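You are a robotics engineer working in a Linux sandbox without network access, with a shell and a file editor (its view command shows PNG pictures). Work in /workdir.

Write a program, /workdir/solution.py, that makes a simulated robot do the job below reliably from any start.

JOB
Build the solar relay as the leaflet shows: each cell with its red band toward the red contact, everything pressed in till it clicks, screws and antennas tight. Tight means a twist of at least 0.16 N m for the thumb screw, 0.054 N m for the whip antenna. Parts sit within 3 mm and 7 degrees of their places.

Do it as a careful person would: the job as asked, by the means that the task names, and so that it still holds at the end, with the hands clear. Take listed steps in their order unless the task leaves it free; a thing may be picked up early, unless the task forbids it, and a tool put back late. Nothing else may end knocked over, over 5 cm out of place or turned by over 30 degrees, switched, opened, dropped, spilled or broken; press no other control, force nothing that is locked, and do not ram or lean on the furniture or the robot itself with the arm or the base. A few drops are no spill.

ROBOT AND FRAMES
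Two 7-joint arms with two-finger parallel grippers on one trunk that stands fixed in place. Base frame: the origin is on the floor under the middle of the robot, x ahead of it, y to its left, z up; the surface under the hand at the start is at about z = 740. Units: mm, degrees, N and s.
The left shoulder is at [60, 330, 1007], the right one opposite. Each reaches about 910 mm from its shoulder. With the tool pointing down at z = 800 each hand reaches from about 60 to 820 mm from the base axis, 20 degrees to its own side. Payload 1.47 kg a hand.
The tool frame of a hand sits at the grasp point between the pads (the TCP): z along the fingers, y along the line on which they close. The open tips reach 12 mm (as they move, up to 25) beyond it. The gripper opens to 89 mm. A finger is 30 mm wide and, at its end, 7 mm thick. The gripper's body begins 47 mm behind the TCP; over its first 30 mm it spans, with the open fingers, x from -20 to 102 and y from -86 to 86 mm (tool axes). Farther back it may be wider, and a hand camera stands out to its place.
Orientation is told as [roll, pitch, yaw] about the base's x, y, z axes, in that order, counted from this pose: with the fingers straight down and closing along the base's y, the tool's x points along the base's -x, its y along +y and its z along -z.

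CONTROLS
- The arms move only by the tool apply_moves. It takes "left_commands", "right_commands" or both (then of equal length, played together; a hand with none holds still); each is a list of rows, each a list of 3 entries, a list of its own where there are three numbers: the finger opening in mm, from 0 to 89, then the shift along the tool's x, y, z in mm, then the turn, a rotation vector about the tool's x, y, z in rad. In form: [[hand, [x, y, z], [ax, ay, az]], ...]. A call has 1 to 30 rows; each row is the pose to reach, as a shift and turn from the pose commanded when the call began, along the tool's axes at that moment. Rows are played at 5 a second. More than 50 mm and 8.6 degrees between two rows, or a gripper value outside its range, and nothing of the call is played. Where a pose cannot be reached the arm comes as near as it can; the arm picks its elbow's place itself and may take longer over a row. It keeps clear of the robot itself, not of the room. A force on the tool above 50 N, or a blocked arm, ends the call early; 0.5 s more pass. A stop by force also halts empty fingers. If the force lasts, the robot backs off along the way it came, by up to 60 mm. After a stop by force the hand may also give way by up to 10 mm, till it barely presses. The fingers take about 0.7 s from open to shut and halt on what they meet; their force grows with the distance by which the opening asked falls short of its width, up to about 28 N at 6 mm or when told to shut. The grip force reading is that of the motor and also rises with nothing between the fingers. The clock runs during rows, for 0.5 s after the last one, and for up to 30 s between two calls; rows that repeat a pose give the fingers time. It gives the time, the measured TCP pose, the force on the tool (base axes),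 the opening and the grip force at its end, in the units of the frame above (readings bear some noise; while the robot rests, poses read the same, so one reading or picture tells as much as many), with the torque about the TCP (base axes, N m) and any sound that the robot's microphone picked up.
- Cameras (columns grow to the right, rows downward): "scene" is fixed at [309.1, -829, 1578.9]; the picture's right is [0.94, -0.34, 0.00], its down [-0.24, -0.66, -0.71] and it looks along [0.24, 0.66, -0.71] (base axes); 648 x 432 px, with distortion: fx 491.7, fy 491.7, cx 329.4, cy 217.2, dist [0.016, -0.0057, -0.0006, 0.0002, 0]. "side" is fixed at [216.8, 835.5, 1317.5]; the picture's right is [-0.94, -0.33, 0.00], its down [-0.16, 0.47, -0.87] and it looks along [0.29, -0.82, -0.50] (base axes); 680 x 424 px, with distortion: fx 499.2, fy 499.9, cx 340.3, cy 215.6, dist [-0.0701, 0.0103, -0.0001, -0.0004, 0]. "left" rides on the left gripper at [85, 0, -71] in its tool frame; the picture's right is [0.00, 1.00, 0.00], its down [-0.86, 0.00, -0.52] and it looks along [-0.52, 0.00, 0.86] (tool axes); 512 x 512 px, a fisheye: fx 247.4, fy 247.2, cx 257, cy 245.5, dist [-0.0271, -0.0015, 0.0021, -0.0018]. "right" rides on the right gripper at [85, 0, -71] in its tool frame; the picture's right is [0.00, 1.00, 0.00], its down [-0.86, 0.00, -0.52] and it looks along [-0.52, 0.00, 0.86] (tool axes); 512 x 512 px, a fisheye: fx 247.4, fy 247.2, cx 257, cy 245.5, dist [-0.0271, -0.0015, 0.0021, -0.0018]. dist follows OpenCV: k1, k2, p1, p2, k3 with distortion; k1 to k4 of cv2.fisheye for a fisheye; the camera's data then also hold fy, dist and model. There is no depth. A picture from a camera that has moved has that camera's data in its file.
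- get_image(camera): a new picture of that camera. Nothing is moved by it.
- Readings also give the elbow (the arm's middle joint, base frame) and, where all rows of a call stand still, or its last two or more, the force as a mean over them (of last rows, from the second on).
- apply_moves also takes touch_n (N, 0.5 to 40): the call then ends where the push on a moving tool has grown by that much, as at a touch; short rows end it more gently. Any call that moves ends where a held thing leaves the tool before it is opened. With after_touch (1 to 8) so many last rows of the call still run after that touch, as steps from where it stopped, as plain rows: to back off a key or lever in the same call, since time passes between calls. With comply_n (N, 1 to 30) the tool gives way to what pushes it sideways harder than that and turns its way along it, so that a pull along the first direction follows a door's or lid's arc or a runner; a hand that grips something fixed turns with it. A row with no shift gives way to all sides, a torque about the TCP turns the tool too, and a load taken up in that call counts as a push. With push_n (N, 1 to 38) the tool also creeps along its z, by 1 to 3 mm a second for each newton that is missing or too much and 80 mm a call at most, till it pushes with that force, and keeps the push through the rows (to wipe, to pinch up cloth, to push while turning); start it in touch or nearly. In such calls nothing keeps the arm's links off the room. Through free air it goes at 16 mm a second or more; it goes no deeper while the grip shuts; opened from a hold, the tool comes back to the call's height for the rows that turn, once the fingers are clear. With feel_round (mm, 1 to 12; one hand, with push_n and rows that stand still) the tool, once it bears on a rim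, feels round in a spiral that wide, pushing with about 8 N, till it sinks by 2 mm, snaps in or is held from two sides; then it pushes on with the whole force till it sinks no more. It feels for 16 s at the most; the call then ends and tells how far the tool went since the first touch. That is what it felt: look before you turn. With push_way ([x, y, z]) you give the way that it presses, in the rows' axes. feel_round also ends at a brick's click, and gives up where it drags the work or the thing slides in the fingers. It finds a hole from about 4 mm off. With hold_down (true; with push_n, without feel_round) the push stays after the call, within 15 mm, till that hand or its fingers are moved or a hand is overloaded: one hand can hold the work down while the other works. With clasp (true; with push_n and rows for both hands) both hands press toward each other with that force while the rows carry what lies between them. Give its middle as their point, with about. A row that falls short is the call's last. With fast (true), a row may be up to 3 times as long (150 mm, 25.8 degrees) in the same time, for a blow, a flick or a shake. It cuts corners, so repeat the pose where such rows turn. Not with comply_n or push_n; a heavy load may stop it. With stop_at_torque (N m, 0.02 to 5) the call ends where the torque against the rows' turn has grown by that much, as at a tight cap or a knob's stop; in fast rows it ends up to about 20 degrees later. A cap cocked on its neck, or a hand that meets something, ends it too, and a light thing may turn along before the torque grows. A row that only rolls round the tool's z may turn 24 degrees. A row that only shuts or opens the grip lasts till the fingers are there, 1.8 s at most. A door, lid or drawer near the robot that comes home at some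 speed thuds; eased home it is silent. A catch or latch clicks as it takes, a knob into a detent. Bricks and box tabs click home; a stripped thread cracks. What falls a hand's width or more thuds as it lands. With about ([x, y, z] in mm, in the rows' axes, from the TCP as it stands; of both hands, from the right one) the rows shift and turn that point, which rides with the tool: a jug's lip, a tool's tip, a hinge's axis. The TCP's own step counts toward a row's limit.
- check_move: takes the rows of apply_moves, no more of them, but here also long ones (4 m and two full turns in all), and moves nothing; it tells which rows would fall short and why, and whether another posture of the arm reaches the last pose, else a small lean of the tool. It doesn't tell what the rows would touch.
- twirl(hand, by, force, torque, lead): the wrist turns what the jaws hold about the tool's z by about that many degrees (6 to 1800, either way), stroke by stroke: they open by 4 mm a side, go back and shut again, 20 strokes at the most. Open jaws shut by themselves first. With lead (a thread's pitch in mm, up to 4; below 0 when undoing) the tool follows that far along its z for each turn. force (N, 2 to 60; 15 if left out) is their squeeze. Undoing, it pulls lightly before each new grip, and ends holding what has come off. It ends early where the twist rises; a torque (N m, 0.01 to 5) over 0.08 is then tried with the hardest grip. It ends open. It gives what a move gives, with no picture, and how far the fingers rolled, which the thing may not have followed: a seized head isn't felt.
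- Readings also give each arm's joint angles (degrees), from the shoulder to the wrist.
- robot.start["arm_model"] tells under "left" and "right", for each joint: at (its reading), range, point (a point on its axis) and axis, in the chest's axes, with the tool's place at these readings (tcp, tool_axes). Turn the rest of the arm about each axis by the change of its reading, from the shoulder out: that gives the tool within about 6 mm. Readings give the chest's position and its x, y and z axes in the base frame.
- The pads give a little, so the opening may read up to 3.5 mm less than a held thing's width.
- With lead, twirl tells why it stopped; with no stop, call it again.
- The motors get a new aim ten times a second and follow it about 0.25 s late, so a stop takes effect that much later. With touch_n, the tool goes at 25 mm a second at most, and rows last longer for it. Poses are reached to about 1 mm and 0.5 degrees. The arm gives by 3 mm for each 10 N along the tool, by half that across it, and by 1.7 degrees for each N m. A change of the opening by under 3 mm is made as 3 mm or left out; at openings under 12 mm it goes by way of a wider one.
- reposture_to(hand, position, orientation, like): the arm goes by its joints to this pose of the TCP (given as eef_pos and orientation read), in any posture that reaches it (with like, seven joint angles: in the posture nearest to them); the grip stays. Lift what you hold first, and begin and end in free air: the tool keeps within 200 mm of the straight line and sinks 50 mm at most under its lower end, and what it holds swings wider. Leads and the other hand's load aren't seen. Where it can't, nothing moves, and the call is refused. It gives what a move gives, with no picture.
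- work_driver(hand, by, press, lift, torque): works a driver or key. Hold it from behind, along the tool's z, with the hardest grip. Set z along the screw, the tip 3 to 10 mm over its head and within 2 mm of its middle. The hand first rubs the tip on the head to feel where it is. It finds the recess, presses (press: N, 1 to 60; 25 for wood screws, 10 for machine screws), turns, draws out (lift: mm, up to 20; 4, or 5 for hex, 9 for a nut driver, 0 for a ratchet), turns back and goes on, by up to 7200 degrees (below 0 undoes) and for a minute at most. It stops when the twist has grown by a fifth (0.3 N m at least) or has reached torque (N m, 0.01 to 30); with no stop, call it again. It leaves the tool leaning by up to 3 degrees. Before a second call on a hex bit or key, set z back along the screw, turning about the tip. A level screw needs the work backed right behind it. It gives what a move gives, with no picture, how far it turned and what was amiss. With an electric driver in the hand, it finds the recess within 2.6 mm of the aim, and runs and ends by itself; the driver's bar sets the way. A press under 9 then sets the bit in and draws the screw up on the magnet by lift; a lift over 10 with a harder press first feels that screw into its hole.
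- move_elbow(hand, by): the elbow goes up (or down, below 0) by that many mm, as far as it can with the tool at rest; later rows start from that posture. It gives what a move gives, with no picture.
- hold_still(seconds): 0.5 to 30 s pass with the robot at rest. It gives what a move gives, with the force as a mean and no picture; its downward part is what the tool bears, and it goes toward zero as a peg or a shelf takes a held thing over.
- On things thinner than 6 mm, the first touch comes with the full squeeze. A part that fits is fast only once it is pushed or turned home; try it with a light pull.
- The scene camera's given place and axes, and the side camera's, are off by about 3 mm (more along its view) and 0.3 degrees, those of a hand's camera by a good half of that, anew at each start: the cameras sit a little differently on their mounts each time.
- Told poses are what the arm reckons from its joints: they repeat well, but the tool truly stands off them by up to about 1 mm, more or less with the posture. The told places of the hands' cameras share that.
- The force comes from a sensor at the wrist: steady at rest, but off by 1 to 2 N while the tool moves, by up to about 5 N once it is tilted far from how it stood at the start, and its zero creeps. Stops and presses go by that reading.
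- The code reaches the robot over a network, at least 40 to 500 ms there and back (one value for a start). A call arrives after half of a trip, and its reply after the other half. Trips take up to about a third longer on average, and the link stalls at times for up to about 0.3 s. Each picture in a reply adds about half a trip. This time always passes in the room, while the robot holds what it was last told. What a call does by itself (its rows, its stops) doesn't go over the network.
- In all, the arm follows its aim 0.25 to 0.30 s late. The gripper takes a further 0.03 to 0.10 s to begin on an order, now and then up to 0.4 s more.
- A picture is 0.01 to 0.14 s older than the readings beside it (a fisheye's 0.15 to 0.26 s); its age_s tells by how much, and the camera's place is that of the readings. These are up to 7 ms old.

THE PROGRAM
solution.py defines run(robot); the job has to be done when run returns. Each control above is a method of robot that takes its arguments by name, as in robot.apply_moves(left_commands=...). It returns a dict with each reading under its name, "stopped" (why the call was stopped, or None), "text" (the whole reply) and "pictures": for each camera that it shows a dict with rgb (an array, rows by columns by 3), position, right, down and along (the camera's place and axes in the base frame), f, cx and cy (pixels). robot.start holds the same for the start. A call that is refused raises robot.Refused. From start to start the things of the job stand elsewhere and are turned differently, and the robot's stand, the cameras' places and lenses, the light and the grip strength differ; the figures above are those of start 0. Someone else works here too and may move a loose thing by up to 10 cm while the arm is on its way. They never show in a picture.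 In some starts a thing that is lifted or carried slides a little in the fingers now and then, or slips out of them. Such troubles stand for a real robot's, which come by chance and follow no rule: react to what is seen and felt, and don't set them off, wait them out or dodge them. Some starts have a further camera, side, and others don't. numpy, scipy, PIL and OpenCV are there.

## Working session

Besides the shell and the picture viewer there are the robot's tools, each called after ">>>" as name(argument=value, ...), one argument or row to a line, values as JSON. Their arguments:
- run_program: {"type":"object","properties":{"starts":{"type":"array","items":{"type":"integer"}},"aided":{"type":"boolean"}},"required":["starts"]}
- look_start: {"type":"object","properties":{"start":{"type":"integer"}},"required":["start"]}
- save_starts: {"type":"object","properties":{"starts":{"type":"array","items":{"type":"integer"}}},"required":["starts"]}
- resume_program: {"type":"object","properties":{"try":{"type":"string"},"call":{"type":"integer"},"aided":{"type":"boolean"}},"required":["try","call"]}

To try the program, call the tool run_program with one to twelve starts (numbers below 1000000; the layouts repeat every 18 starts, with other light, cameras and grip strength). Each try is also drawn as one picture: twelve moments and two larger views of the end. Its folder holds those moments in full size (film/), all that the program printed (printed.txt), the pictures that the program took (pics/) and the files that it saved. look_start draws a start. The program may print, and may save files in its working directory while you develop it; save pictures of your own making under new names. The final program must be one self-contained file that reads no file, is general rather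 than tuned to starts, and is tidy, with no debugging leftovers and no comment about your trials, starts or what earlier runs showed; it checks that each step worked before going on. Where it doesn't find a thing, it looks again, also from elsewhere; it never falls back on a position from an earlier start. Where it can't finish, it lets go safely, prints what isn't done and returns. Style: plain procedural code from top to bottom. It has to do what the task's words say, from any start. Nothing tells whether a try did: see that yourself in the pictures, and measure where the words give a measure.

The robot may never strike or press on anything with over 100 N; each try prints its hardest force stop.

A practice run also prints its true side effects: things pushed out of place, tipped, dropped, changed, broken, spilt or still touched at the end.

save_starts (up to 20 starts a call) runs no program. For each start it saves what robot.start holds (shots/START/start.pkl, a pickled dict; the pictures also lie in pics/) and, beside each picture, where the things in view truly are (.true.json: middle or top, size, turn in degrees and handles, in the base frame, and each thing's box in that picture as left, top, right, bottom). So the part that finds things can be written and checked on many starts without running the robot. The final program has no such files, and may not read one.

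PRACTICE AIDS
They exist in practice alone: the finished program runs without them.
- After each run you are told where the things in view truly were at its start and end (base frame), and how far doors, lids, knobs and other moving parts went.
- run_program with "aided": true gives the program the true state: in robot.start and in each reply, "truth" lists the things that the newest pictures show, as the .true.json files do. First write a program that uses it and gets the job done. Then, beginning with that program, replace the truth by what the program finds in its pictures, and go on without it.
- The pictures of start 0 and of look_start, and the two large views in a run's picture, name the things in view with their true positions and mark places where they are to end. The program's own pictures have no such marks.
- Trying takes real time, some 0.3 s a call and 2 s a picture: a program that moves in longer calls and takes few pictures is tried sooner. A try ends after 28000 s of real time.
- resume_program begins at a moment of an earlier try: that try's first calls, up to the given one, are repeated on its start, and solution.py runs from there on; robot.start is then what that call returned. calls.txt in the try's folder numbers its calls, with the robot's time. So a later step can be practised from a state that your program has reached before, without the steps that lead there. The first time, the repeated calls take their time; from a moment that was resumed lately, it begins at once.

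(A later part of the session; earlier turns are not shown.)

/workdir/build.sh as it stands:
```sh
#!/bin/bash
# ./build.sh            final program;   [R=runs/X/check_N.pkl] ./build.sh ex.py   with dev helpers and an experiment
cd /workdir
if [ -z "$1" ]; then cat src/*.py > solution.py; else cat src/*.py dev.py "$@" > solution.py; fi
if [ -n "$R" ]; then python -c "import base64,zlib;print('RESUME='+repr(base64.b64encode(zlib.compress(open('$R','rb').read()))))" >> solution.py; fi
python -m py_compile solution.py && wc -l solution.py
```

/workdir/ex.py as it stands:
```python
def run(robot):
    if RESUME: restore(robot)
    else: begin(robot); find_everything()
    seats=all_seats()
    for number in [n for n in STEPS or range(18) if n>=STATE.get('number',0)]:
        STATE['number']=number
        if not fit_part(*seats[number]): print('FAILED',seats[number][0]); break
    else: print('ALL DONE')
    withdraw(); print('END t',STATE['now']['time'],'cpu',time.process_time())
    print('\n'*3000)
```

>>> run_program(
  starts=[1,2,3,4,9,16],
  aided=true,
)

```text
start 1: the program ran to its end; ended at 1992 s after 723 calls; force stops 1, the hardest at 50 N; side effects: none; picture: runs/032_start1/film.png
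truly, at the start (base frame, mm): relay case middle [429.0, -157.0, 758.0], turned 22.0 degrees; drying capsule middle [668.0, -179.0, 755.0], turned -58.0 degrees; drying capsule middle [680.0, -50.0, 755.0], turned -109.0 degrees; relay lid middle [542.0, -390.0, 765.0], turned 85.0 degrees; radio module middle [427.0, 123.0, 749.0], turned -127.0 degrees; position module middle [365.0, 22.0, 749.0], turned -108.0 degrees; charger module middle [557.0, 254.0, 750.0], turned -91.0 degrees; sensor module middle [509.0, 232.0, 750.0], turned 172.0 degrees; lithium cell middle [742.0, 230.0, 749.0], turned -176.0 degrees; lithium cell middle [722.0, 7.0, 749.0], turned -84.0 degrees; fuse middle [589.0, -245.0, 743.0], turned 134.0 degrees; cell keeper middle [428.0, -13.0, 746.0], turned 111.0 degrees; cell keeper middle [631.0, -89.0, 746.0], turned 91.0 degrees; thumb screw middle [617.0, -625.0, 751.0], turned -98.0 degrees; thumb screw middle [697.0, -119.0, 751.0], turned 63.0 degrees; vent cap middle [654.0, -570.0, 749.0], turned 159.0 degrees
truly, at the end (base frame, mm): relay case middle [427.0, -156.0, 758.0], turned 22.0 degrees; drying capsule middle [400.0, -119.0, 759.0], turned -55.0 degrees; drying capsule middle [433.0, -201.0, 759.0], turned 129.0 degrees; relay lid middle [426.0, -155.0, 785.0], turned 22.0 degrees; radio module middle [437.0, -123.0, 758.0], turned 22.0 degrees; position module middle [478.0, -107.0, 758.0], turned 23.0 degrees; charger module middle [457.0, -171.0, 758.0], turned 22.0 degrees; sensor module middle [498.0, -155.0, 758.0], turned 22.0 degrees; lithium cell middle [364.0, -181.0, 757.0], turned 22.0 degrees; lithium cell middle [399.0, -167.0, 757.0], turned 22.0 degrees; fuse middle [399.0, -218.0, 762.0], turned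 22.0 degrees; cell keeper middle [390.0, -194.0, 773.0], turned 22.0 degrees; cell keeper middle [373.0, -154.0, 773.0], turned 23.0 degrees; thumb screw middle [530.0, -135.0, 779.0], turned -72.0 degrees; thumb screw middle [339.0, -213.0, 779.0], turned -69.0 degrees; vent cap middle [409.0, -114.0, 800.0], turned 63.0 degrees

start 2: the program ran to its end; ended at 1882 s after 835 calls; force stops 0; side effects: none; picture: runs/032_start2/film.png
truly, at the start (base frame, mm): relay case middle [627.0, -243.0, 758.0], turned 89.0 degrees; drying capsule middle [753.0, -187.0, 755.0], turned -87.0 degrees; drying capsule middle [537.0, -305.0, 755.0], turned -24.0 degrees; relay lid middle [378.0, -448.0, 765.0], turned 78.0 degrees; radio module middle [613.0, 161.0, 749.0], turned -124.0 degrees; position module middle [502.0, -403.0, 749.0], turned -154.0 degrees; charger module middle [754.0, 82.0, 750.0], turned -174.0 degrees; sensor module middle [489.0, -175.0, 750.0], turned 68.0 degrees; lithium cell middle [626.0, 106.0, 749.0], turned 108.0 degrees; lithium cell middle [463.0, 127.0, 749.0], turned -39.0 degrees; fuse middle [544.0, -44.0, 749.0], turned 16.0 degrees; cell keeper middle [402.0, 32.0, 746.0], turned -149.0 degrees; cell keeper middle [386.0, 124.0, 746.0], turned 155.0 degrees; thumb screw middle [867.0, -601.0, 751.0], turned 44.0 degrees; thumb screw middle [747.0, -499.0, 751.0], turned -62.0 degrees; vent cap middle [548.0, -550.0, 749.0], turned 12.0 degrees
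truly, at the end (base frame, mm): relay case middle [622.0, -242.0, 758.0], turned 89.0 degrees; drying capsule middle [666.0, -255.0, 759.0], turned 104.0 degrees; drying capsule middle [578.0, -253.0, 759.0], turned -164.0 degrees; relay lid middle [623.0, -243.0, 785.0], turned 89.0 degrees; radio module middle [597.0, -220.0, 758.0], turned 89.0 degrees; position module middle [597.0, -176.0, 758.0], turned 89.0 degrees; charger module middle [648.0, -221.0, 758.0], turned 89.0 degrees; sensor module middle [649.0, -177.0, 758.0], turned 90.0 degrees; lithium cell middle [621.0, -310.0, 757.0], turned 89.0 degrees; lithium cell middle [622.0, -272.0, 757.0], turned 89.0 degrees; fuse middle [670.0, -292.0, 762.0], turned 89.0 degrees; cell keeper middle [644.0, -292.0, 773.0], turned 89.0 degrees; cell keeper middle [600.0, -291.0, 773.0], turned 89.0 degrees; thumb screw middle [641.0, -346.0, 779.0], turned -50.0 degrees; thumb screw middle [644.0, -140.0, 779.0], turned 149.0 degrees; vent cap middle [578.0, -242.0, 800.0], turned -59.0 degrees

start 3: the program ran to its end; ended at 2038 s after 822 calls; force stops 0; side effects: none; picture: runs/032_start3/film.png
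truly, at the start (base frame, mm): relay case middle [448.0, -171.0, 758.0], turned 84.0 degrees; drying capsule middle [653.0, -59.0, 755.0], turned -178.0 degrees; drying capsule middle [436.0, 120.0, 755.0], turned 21.0 degrees; relay lid middle [546.0, -462.0, 765.0], turned -101.0 degrees; radio module middle [704.0, -25.0, 749.0], turned 41.0 degrees; position module middle [371.0, 57.0, 749.0], turned 86.0 degrees; charger module middle [667.0, -134.0, 750.0], turned 59.0 degrees; sensor module middle [862.0, 117.0, 750.0], turned -52.0 degrees; lithium cell middle [599.0, 261.0, 749.0], turned -98.0 degrees; lithium cell middle [683.0, 330.0, 749.0], turned -114.0 degrees; fuse middle [434.0, -10.0, 743.0], turned -180.0 degrees; cell keeper middle [720.0, 210.0, 746.0], turned 129.0 degrees; cell keeper middle [730.0, 24.0, 746.0], turned 4.0 degrees; thumb screw middle [609.0, -112.0, 751.0], turned -111.0 degrees; thumb screw middle [572.0, -179.0, 751.0], turned -20.0 degrees; vent cap middle [728.0, -529.0, 749.0], turned 51.0 degrees
truly, at the end (base frame, mm): relay case middle [443.0, -169.0, 758.0], turned 82.0 degrees; drying capsule middle [398.0, -174.0, 759.0], turned -95.0 degrees; drying capsule middle [485.0, -186.0, 759.0], turned 53.0 degrees; relay lid middle [443.0, -169.0, 785.0], turned 82.0 degrees; radio module middle [420.0, -144.0, 758.0], turned 82.0 degrees; position module middle [426.0, -101.0, 758.0], turned 82.0 degrees; charger module middle [472.0, -151.0, 758.0], turned 82.0 degrees; sensor module middle [478.0, -108.0, 758.0], turned 82.0 degrees; lithium cell middle [439.0, -199.0, 757.0], turned -98.0 degrees; lithium cell middle [434.0, -237.0, 757.0], turned 82.0 degrees; fuse middle [484.0, -224.0, 762.0], turned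 82.0 degrees; cell keeper middle [415.0, -215.0, 773.0], turned -98.0 degrees; cell keeper middle [458.0, -221.0, 773.0], turned -98.0 degrees; thumb screw middle [477.0, -70.0, 779.0], turned -7.0 degrees; thumb screw middle [449.0, -274.0, 779.0], turned 121.0 degrees; vent cap middle [399.0, -163.0, 800.0], turned 98.0 degrees

start 4: the program ran to its end; ended at 1844 s after 832 calls; force stops 0; side effects: none; picture: runs/032_start4/film.png
truly, at the start (base frame, mm): relay case middle [479.0, -176.0, 758.0], turned -42.0 degrees; drying capsule middle [767.0, 258.0, 755.0], turned 39.0 degrees; drying capsule middle [404.0, -24.0, 755.0], turned 135.0 degrees; relay lid middle [582.0, -427.0, 765.0], turned -90.0 degrees; radio module middle [577.0, 8.0, 755.0], turned -9.0 degrees; position module middle [782.0, 136.0, 749.0], turned 147.0 degrees; charger module middle [692.0, 211.0, 750.0], turned -56.0 degrees; sensor module middle [477.0, 331.0, 750.0], turned -38.0 degrees; lithium cell middle [713.0, -159.0, 749.0], turned 161.0 degrees; lithium cell middle [700.0, 124.0, 749.0], turned -35.0 degrees; fuse middle [639.0, 251.0, 743.0], turned -13.0 degrees; cell keeper middle [600.0, 222.0, 746.0], turned -84.0 degrees; cell keeper middle [391.0, 150.0, 746.0], turned -81.0 degrees; thumb screw middle [712.0, -321.0, 751.0], turned 12.0 degrees; thumb screw middle [459.0, -350.0, 751.0], turned 22.0 degrees; vent cap middle [889.0, -557.0, 749.0], turned 109.0 degrees
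truly, at the end (base frame, mm): relay case middle [475.0, -177.0, 758.0], turned -43.0 degrees; drying capsule middle [437.0, -202.0, 759.0], turned 93.0 degrees; drying capsule middle [497.0, -137.0, 759.0], turned 118.0 degrees; relay lid middle [475.0, -177.0, 785.0], turned -43.0 degrees; radio module middle [509.0, -173.0, 758.0], turned -43.0 degrees; position module middle [541.0, -203.0, 758.0], turned -42.0 degrees; charger module middle [473.0, -211.0, 758.0], turned -42.0 degrees; sensor module middle [506.0, -241.0, 758.0], turned -43.0 degrees; lithium cell middle [425.0, -131.0, 757.0], turned -43.0 degrees; lithium cell middle [453.0, -157.0, 757.0], turned -43.0 degrees; fuse middle [406.0, -179.0, 762.0], turned -43.0 degrees; cell keeper middle [424.0, -160.0, 773.0], turned 138.0 degrees; cell keeper middle [454.0, -128.0, 773.0], turned 137.0 degrees; thumb screw middle [537.0, -262.0, 779.0], turned -158.0 degrees; thumb screw middle [385.0, -122.0, 779.0], turned 56.0 degrees; vent cap middle [505.0, -144.0, 800.0], turned 152.0 degrees

start 9: the program ran to its end; ended at 1951 s after 854 calls; force stops 0; side effects: none; picture: runs/032_start9/film.png
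truly, at the start (base frame, mm): relay case middle [504.0, -182.0, 758.0], turned 179.0 degrees; drying capsule middle [650.0, -61.0, 755.0], turned 59.0 degrees; drying capsule middle [706.0, -198.0, 755.0], turned 18.0 degrees; relay lid middle [408.0, -407.0, 765.0], turned -74.0 degrees; radio module middle [689.0, 184.0, 749.0], turned 56.0 degrees; position module middle [780.0, 151.0, 749.0], turned 106.0 degrees; charger module middle [756.0, 86.0, 750.0], turned 26.0 degrees; sensor module middle [605.0, 290.0, 750.0], turned -95.0 degrees; lithium cell middle [703.0, -40.0, 749.0], turned -150.0 degrees; lithium cell middle [575.0, 220.0, 753.0], turned -169.0 degrees; fuse middle [436.0, -79.0, 743.0], turned -81.0 degrees; cell keeper middle [545.0, -51.0, 746.0], turned -174.0 degrees; cell keeper middle [446.0, 263.0, 746.0], turned 62.0 degrees; thumb screw middle [730.0, -272.0, 751.0], turned 20.0 degrees; thumb screw middle [724.0, -577.0, 751.0], turned -103.0 degrees; vent cap middle [643.0, -284.0, 749.0], turned 86.0 degrees
truly, at the end (base frame, mm): relay case middle [498.0, -179.0, 758.0], turned 178.0 degrees; drying capsule middle [507.0, -223.0, 759.0], turned -2.0 degrees; drying capsule middle [510.0, -135.0, 759.0], turned -4.0 degrees; relay lid middle [498.0, -179.0, 785.0], turned 178.0 degrees; radio module middle [475.0, -204.0, 758.0], turned 178.0 degrees; position module middle [431.0, -203.0, 758.0], turned 178.0 degrees; charger module middle [477.0, -153.0, 758.0], turned 178.0 degrees; sensor module middle [433.0, -151.0, 758.0], turned 178.0 degrees; lithium cell middle [528.0, -180.0, 757.0], turned 178.0 degrees; lithium cell middle [566.0, -181.0, 757.0], turned 178.0 degrees; fuse middle [548.0, -133.0, 762.0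], turned 178.0 degrees; cell keeper middle [546.0, -203.0, 773.0], turned 178.0 degrees; cell keeper middle [547.0, -159.0, 773.0], turned -2.0 degrees; thumb screw middle [601.0, -162.0, 779.0], turned -123.0 degrees; thumb screw middle [395.0, -156.0, 779.0], turned 68.0 degrees; vent cap middle [497.0, -224.0, 800.0], turned -82.0 degrees

start 16: the program ran to its end; ended at 2033 s after 848 calls; force stops 0; side effects: none; picture: runs/032_start16/film.png
truly, at the start (base frame, mm): relay case middle [458.0, -69.0, 758.0], turned 168.0 degrees; drying capsule middle [480.0, 145.0, 748.0], turned -90.0 degrees; drying capsule middle [457.0, 46.0, 755.0], turned 175.0 degrees; relay lid middle [588.0, -378.0, 765.0], turned -78.0 degrees; radio module middle [686.0, -164.0, 749.0], turned 39.0 degrees; position module middle [702.0, -105.0, 749.0], turned 60.0 degrees; charger module middle [382.0, 55.0, 750.0], turned -105.0 degrees; sensor module middle [414.0, 124.0, 750.0], turned -161.0 degrees; lithium cell middle [409.0, 187.0, 749.0], turned -61.0 degrees; lithium cell middle [775.0, 329.0, 749.0], turned -4.0 degrees; fuse middle [691.0, -217.0, 743.0], turned -31.0 degrees; cell keeper middle [515.0, 275.0, 746.0], turned -107.0 degrees; cell keeper middle [793.0, 174.0, 746.0], turned 98.0 degrees; thumb screw middle [557.0, -203.0, 751.0], turned -1.0 degrees; thumb screw middle [390.0, -219.0, 751.0], turned 153.0 degrees; vent cap middle [740.0, -257.0, 749.0], turned 17.0 degrees
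truly, at the end (base frame, mm): relay case middle [453.0, -68.0, 758.0], turned 169.0 degrees; drying capsule middle [456.0, -114.0, 759.0], turned -145.0 degrees; drying capsule middle [473.0, -28.0, 759.0], turned 4.0 degrees; relay lid middle [453.0, -69.0, 785.0], turned 169.0 degrees; radio module middle [427.0, -90.0, 758.0], turned 169.0 degrees; position module middle [384.0, -81.0, 758.0], turned 169.0 degrees; charger module middle [437.0, -39.0, 758.0], turned 169.0 degrees; sensor module middle [394.0, -30.0, 758.0], turned 169.0 degrees; lithium cell middle [520.0, -81.0, 757.0], turned 169.0 degrees; lithium cell middle [483.0, -74.0, 757.0], turned 169.0 degrees; fuse middle [511.0, -30.0, 762.0], turned 169.0 degrees; cell keeper middle [497.0, -99.0, 773.0], turned 169.0 degrees; cell keeper middle [506.0, -56.0, 773.0], turned -11.0 degrees; thumb screw middle [558.0, -68.0, 779.0], turned -113.0 degrees; thumb screw middle [356.0, -29.0, 779.0], turned -163.0 degrees; vent cap middle [445.0, -113.0, 800.0], turned 4.0 degrees
```

```bash
cd /workdir; cat > tr.sh <<'E'
#!/bin/bash
for d in /workdir/runs/$1_start*; do echo "== $(basename $d)"; grep -v '^$' $d/printed.txt | grep -E '^UPSET [a-z]+ [0-9]|upset failed|Trouble|FAILED|REFUSED|passed its|other arm|ALL DONE|Not done|is built|Error' | cut -c1-70 | sed 's/Trouble: the //; s/REFUSED.*/REF/' | uniq -c | awk '{$1=($1>1?$1"x":""); printf "%s |", $0} END{print ""}' | cut -c1-900; done
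E
chmod +x tr.sh; ./tr.sh 032; grep -v '^$' runs/032_start1/printed.txt | grep -B8 -A8 'passed its' | cut -c1-170
```

```text
== 032_start1
 UPSET charger 7 |2x REF | >> apply_moves heard: snap stopped in row 4 (left hand): the forc | UPSET keeper 1 | upset failed the keeper0 is not where it was | UPSET panel 1 | REF | UPSET vent 2 |2x REF | ALL DONE |
== 032_start16
 UPSET sensor 4 | upset failed the fingers missed the sensor |2x cell1 slipped out of the fingers | UPSET keeper 1 | upset failed the keeper0 slipped out of the fingers |2x REF | UPSET panel 1 | panel0 slipped out of the fingers | UPSET vent 1 | REF | ALL DONE |
== 032_start2
 UPSET sensor 4 |3x REF | UPSET keeper 1 | Trouble: there is no clear way | UPSET panel 1 | UPSET vent 3 | REF | ALL DONE |
== 032_start3
 UPSET charger 6 | UPSET keeper 1 | upset failed the keeper0 slipped out of the fingers | screw0 slipped out of the fingers | REF | screw1 slipped out of the fingers | UPSET vent 1 | antenna0 does not find its seat | ALL DONE |
== 032_start4
 position0 is not where it was | UPSET sensor 6 | UPSET keeper 2 |3x REF | UPSET panel 1 | panel0 slipped out of the fingers | UPSET vent 3 | ALL DONE |
== 032_start9
 position0 slipped out of the fingers | UPSET sensor 5 | upset failed a move was stopped: stopped in row 3 (left hand): the hel | capsule1 slipped out of the fingers | UPSET keeper 1 | UPSET panel 1 | upset failed the panel0 slipped out of the fingers | REF | UPSET vent 2 | REF | ALL DONE |
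   case #39 [0.2 -1 0.8 0.1 0 -0.1] ERR [-0.6 -1 1.3] 1 tilt 0
   hold #40 [0 0 -0.5 0 0 0] ERR [-0.6 -2.9 0.8] 1 tilt 1
   case #40 [-0.2 0 -0.5 0.3 0 0] ERR [-0.7 -1.1 0.8] 0 tilt 0
   over lean 0 [-0.4 0.2 10] F [0.4 -0.5 -0.3] open 14.0 t 393.5
   touch [0 -0.2 8.3] F [-0.2 -0.1 0.5] open 14.0 t 395.1
   press 11  [-0.1 0.1 6.7] F [2.6 -1.7 10.5] open 14.0 t 397.5
   press 19  [-0.3 0.3 5.7] F [-2.6 2.8 20.9] open 14.0 t 399.9
   press 22  [-0.8 0.8 4.6] F [2.7 -3.5 24.2] open 14.0 t 402.2
     >> apply_moves heard: snap stopped in row 4 (left hand): the force on the tool passed its limit at 50 N 
   press 35  [-0.5 0.7 0.7] F [0.8 -0.5 0] open 14.0 t 403.8
   seen #41 ERR [-1.3 -1.4 0.2] 0 tilt 2
fuse0 right cost 9.3 lean 0 w 19 at [588.5 -244.8 743] PASS t 406.7 call 184 cpu 116
   near #43 lid0 [0.9 1.8 -0.1]
   search #43 fuse0 1.68 [1.2 1.4 1.9 0 0.1 0.5] up [0 1 0] ERR [0.8 1.7 1.9] 1 tilt 90
   shut 18.9 [0 0.3 -0.1] F [0.2 0 0] open 18.9 t 430.8
   pass #45 [-0.5 0.7 -1.1 0 0 0] ERR [0.8 -0.1 1.5] 45 tilt 45
   shut 5.9 [0.3 -0.2 -0.8] F [0.1 0 0.1] open 5.9 t 453.4
```

```bash
cd /workdir && grep -v '^$' runs/032_start2/printed.txt | grep -B6 -A5 'no clear way' | cut -c1-150; echo; grep -v '^$' runs/032_start3/printed.txt | grep -v '  case #' | grep -B16 -A16 'antenna0 does not' | cut -c1-130
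```

```text
   search #116 screw1 0.90 [-0.2 0.3 0.6 -5.5 -10.9 -3] up [0 1 0.2] ERR [0.2 0.7 1.8] 12 tilt 68
screw1 right cost 7.3 lean 2 w 5 at [747.2 -498.3 753.7] PASS t 1157.4 call 568 cpu 251
   search #118 screw1 1.06 [-0.3 -0.3 -2.4 8.9 11.2 0.4] up [-0.5 -0.7 0.4] ERR [-0.2 0.4 0.3] 26 tilt 68
screw1 right cost 11.8 lean 7 w 5 at [746.8 -498.6 753.3] STOP t 1167.5 call 574 cpu 254
   search #120 screw1 1.03 [0.4 -1.2 -0.5 -9.2 -11.1 -2] up [0 1 0.2] ERR [0.2 -0.8 1.8] 12 tilt 68
   shut 4.9 [-0.2 -0.3 0.1] F [-0.1 -0.1 0] open 4.9 t 1185.1
Trouble: there is no clear way
   touch [0 -0.7 4.9] F [0.4 -0.2 -0.1] open 4.9 t 1195.6
   search #122 screw1 1.39 [371.4 -36.7 750.7] up [0 1 0] ERR [0.4 -0.7 -1.3] 90 tilt 90
screw1 left cost 4.4 lean 0 w 5 at [371.4 -36.7 751.4] PASS t 1202.6 call 597 cpu 259
   search #124 screw1 1.35 [-1.2 -0.1 -0.9 -0.1 -0.1 0.3] up [0 1 0] ERR [-0.8 -0.7 -1.6] 90 tilt 90
   shut 4.9 [-0.1 -0.3 -0.4] F [-0.1 0.1 0.6] open 4.9 t 1221.6

   press 1  [0.3 -0.5 1] F [-0.5 -0.2 0.5] open 18.4 t 1699.8
   seen #149 ERR [0 0.4 -0.2] 1 tilt 0
antenna0 right cost 1.2 lean 0 w 9.5 at [724.2 -430 792.5]  t 1702.4 call 736 cpu 288
   near #151 rack0 [-0.9 -1.2 0.2]
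   search #151 antenna0 0.98 [0.7 -0.5 -1.9 0.2 -0.6 0.7] up [0 0 1] 
   shut 9.7 [0.4 -0.5 0.4] F [-0.2 -0.4 0.1] open 9.7 t 1728.3
   hold #152 [0 0.1 0.3 0 0 0] 
   hold #153 [0 0.1 0.2 0 0 0] 
   over lean 0 [0 0.3 8.6] F [0.1 -0.3 -0.3] open 9.7 t 1738.8
   touch [0.3 0.4 4.2] F [-0.4 -0.3 0.5] open 9.7 t 1740.5
   press 4  [-1.2 -0.3 4.2] F [-0.2 0.8 3.9] open 9.7 t 1742.7
   press 5 comply_n [-1.6 -0.3 4.2] F [0.5 0.2 3.4] open 9.7 t 1744.8
     >> apply_moves the right tool went since the first touch: [1.9, -1.2, -0.9]
   press 5 feel_round [0.5 -1.4 3.3] F [-0.6 2.4 5.5] open 9.7 t 1761.8
   press 5 comply_n [0.2 -1 3.3] F [-0.6 1.5 5.8] open 9.7 t 1764.0
   press 1  [1.3 -1.2 3.1] F [0.1 0 -0.1] open 9.7 t 1766.2
Trouble: the antenna0 does not find its seat
   touch [-33.7 310.2 -55.5] F [0 0.4 0.4] open 9.7 t 1776.5
   search #155 antenna0 1.22 [360.2 67.9 787.5] up [0 0 1] 
antenna0 left cost 0.7 lean 1 w 9.5 at [360.2 67.9 787.1]  t 1790.7 call 772 cpu 299
   search #157 antenna0 1.09 [0.3 -0.1 -0.6 1.2 0.3 7.5] up [0 0 1] 
   shut 9.7 [-0.3 -0.2 0] F [0 -0.1 -0.1] open 9.7 t 1814.3
   hold #158 [0 -0.1 -0.5 0 0 0] 
   hold #159 [0 -0.1 -0.2 0 0 0] 
   over lean 1 [0.2 0 9.1] F [-0.4 0.2 -0.2] open 9.7 t 1825.8
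   touch [0.7 0.6 3.6] F [0.1 -0.1 -0.4] open 9.7 t 1827.7
   press 4  [-1.1 0.8 0.5] F [0.5 -3.2 4] open 9.7 t 1829.9
   press 4 comply_n [-1.1 0.8 0.5] F [0.5 -1.6 4.4] open 9.7 t 1832.1
     >> twirl fingers rolled: 1056.0 strokes: 9 stopped: the twist at the wrist rose to the torque asked for
   twirled [-0.6 1.4 -1.4] F [0.3 -0.6 -0.4] open 15.2 t 1907.4
   seen #161 
antenna1 right cost 0.6 lean 0 w 9.5 at [726.1 -472.9 792.5]  t 1909.2 call 794 cpu 309
   search #163 antenna1 0.89 [-1.5 0.1 -0.2 -0.2 -0.5 0] up [0 0 1] 
```

```bash
cd /workdir && rm -rf src_bak4 && cp -r src src_bak4 && ./build.sh && awk 'length>120{print FILENAME":"FNR": "$0}' src/*.py; python -m pyflakes solution.py 2>&1 | head; python - <<'E'
import ast,re
s=open('solution.py').read(); t=ast.parse(s)
for n in t.body:
    names=[n.name] if isinstance(n,(ast.FunctionDef,ast.ClassDef)) else [x.id for x in getattr(n,'targets',[]) if isinstance(x,ast.Name)]
    for k in names:
        if len(re.findall(r'\b'+k+r'\b',s))<2: print('unused',k)
E
```

```text
2246 solution.py
src/20_arm.py:57:     """Whether the wrist has room for these tool poses: not too far or near, and clear of the trunk and the other arm."""
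src/20_arm.py:75:     for spare in (joints[:, 3] - 28, 155 - joints[:, 3], joints[:, 5] + 5, 168 - np.abs(joints[:, 6]), 168 - np.abs(joints[:, 4])):
src/30_shapes.py:42:     return prism(np.c_[x + diameter * 0.504 * np.cos(angles), y + diameter * 0.504 * np.sin(angles)], *zs, colour, **more)
src/30_shapes.py:127:     shown = [np.maximum(normals @ sight, 0) * np.isinf(cast(model, points + 0.3 * normals, np.tile(sight, (len(points), 1)))[0])
src/30_shapes.py:146:     """For every sight a few points of the skin, of the edges and just along them; and the area and length they stand for."""
src/35_things.py:46:         solids += [label(x, 11, 14, 14, 4, "red"), label(x, -11, 14, 14, 4, "black"), label(x, -7.5, 10, 5, 4.1, "white"),
src/35_things.py:93:               rod(0, 0, 18, (-12.5, 12.5), "teal"), rod(0, 0, 18, (12.5, 19.5), "red"), rod(0, 0, 18, (19.5, 32.5), "teal"),
src/35_things.py:96:         capsule=[rod(0, 0, 16, (0, 4.3), "cream"), rod(0, 0, 16, (4.3, 6.8), "slate"), rod(0, 0, 16, (6.8, 23.2), "cream"),
src/35_things.py:99:         screw=[rod(0, 0, 5, (0, 36.3), "steel"), rod(0, 0, 12, (36.3, 40), "steel"), rod(0, 0, 22.6, (40, 52), "black")],
src/35_things.py:107:         antenna=[rod(0, 0, 14, (0, 7), "brass"), rod(0, 0, 13, (7, 30), "black"), rod(0, 0, 10.2, (30, 94), "black", taper=0.88)],
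src/35_things.py:126:     tilts = dict(cell=[("x", 90)], fuse=[("x", 90)], screw=[("x", 90), ("x", 78), ("x", 180)], capsule=[("x", 0), ("x", 90)],
src/35_things.py:161:     boxes = [((-27, 30), (-53, 53), (-80, -44)), ((-38, 38), (-54, 54), (-230, -80)), ((-59, -38), (-22, 22), (-120, -80))]
src/40_vision.py:35:     return np.stack([float(view["cx"]) + float(view["f"]) * x * scale, float(view["cy"]) + float(view["fy"]) * y * scale], -1)
src/40_vision.py:111:     fit_before = np.where(before >= 0, STATE["tables"][before, kinds[:, :-6]], 1 - 0.5 * STATE["tables"][after, kinds[:, :-6]])
src/40_vision.py:112:     fit_after = np.where(after >= 0, STATE["tables"][after, kinds[:, 6:]], 1 - 0.5 * STATE["tables"][before, kinds[:, 6:]])
src/40_vision.py:114:     scores = (here >= left) * (here >= right) * np.maximum(here - 5, 0) / (here + 15) * (0.2 + 0.8 * fit_before) * (0.2 + 0.8 * fit_after)
src/40_vision.py:156:         founds = [match_edges(view, shown, pivot @ twist(values) @ local, reach, hiding) for view, shown, hiding in sights]
src/58_search.py:32:     across, down = (cv2.Sobel(smooth, -1, *axis) / (4 + smooth.mean(2, keepdims=True) / 30) for axis in ((1, 0), (0, 1)))
src/58_search.py:63:         counts = ndimage.gaussian_filter(np.bincount(own, minlength=32 ** 3).reshape(32, 32, 32).astype(np.float32), 0.7)
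src/58_search.py:92:         colour = (sight["says"][looks["colours"][nearest], cells[:, :count]] * shows[:, :count].astype(np.float32)).mean(1)
src/58_search.py:112:     grid = np.dstack([FIELD, ground[cells[..., 0], cells[..., 1]] + rests(thing["kind"])[0][2] @ np.r_[part["middle"], 1]])
src/58_search.py:182:     return climb(judge, poses, part["middle"], np.array([step, step, 2 * tumbled]), 0.25 * np.array([tumbled, tumbled, 1]))
src/58_search.py:203:         if unit(points[0]) @ seen[:3, 2] > 0.3 and not covered(view, points, screens(view, thing) + [view["hand"]]).any():
src/59_find.py:53:         thing.update(pose=pose if score > 0.45 else None, last=STATE["things"]["bench0"]["pose"] if pose is None else pose)
src/59_find.py:112:         if other["kind"] not in FURNITURE and distance(model(other), carry(inverse(other["pose"]), [middle(thing)]))[0] < 45:
src/59_find.py:147:         return (rate(thing, sights, view["tool"] @ holds) - 0.05 * np.abs(across) - 0.02 * turned_by(holds, thing["hold"])
src/60_plan.py:12:     return [(shift(0, 1.5, 14.5) @ ACROSS_X, length, (width / 2, 4), 0), (shift(0, 1.5, 14.5), width, (length / 2, 4), 0.3),
src/60_plan.py:18:     """Where a part may be pinched: a frame whose y is the closing line, the width, the half sizes of the patch, a cost."""
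src/60_plan.py:94:     possible = (lean(tools) < 76) & (np.abs(tools[..., 2, 1]) < math.sin(math.radians(roll))) & within_reach(hand, tools)
src/60_plan.py:101:         _, first, back = np.unique(table["bearing"][rows] * len(poses) + columns, return_index=True, return_inverse=True)
src/60_plan.py:194:                       for rest in rests(kind) for yaw in range(0, 360, 30 if len(turns) < 24 or abs(rest[2, 2]) < 0.9 else 360)])
src/60_plan.py:201:         chosen = ranked[np.sort(np.unique(table["bearing"][ranked] * 100 + (table["cost"][ranked] // 0.7), return_index=True)[1])][:80]
src/60_plan.py:250:             found.append((frames[k] @ shift(offset, (low[k] + high[k]) / 2, depth - tips(width)), 2 * math.ceil(width / 2),
src/60_plan.py:309:     poses = np.array([shift(x, y, TABLE + z) @ turn("z", yaw) @ turn("y", tilt) @ inverse(own) for x, y, z, yaw, tilt in places])
src/70_steps.py:62:     steps = [-length * unit(pose[:3, 0] * [1, 1, 0]), length * pose[:3, 1], -length * pose[:3, 1], -40 * pose[:3, 2], 10 * UP]
src/80_job.py:89:     grips = np.array([pose @ turn("z", nose + yaw) @ shift(z=level) @ DOWN @ shift(z=-tips(width)) for yaw in range(0, 360, 15)])
python3.13: No module named pyflakes
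unused run
```

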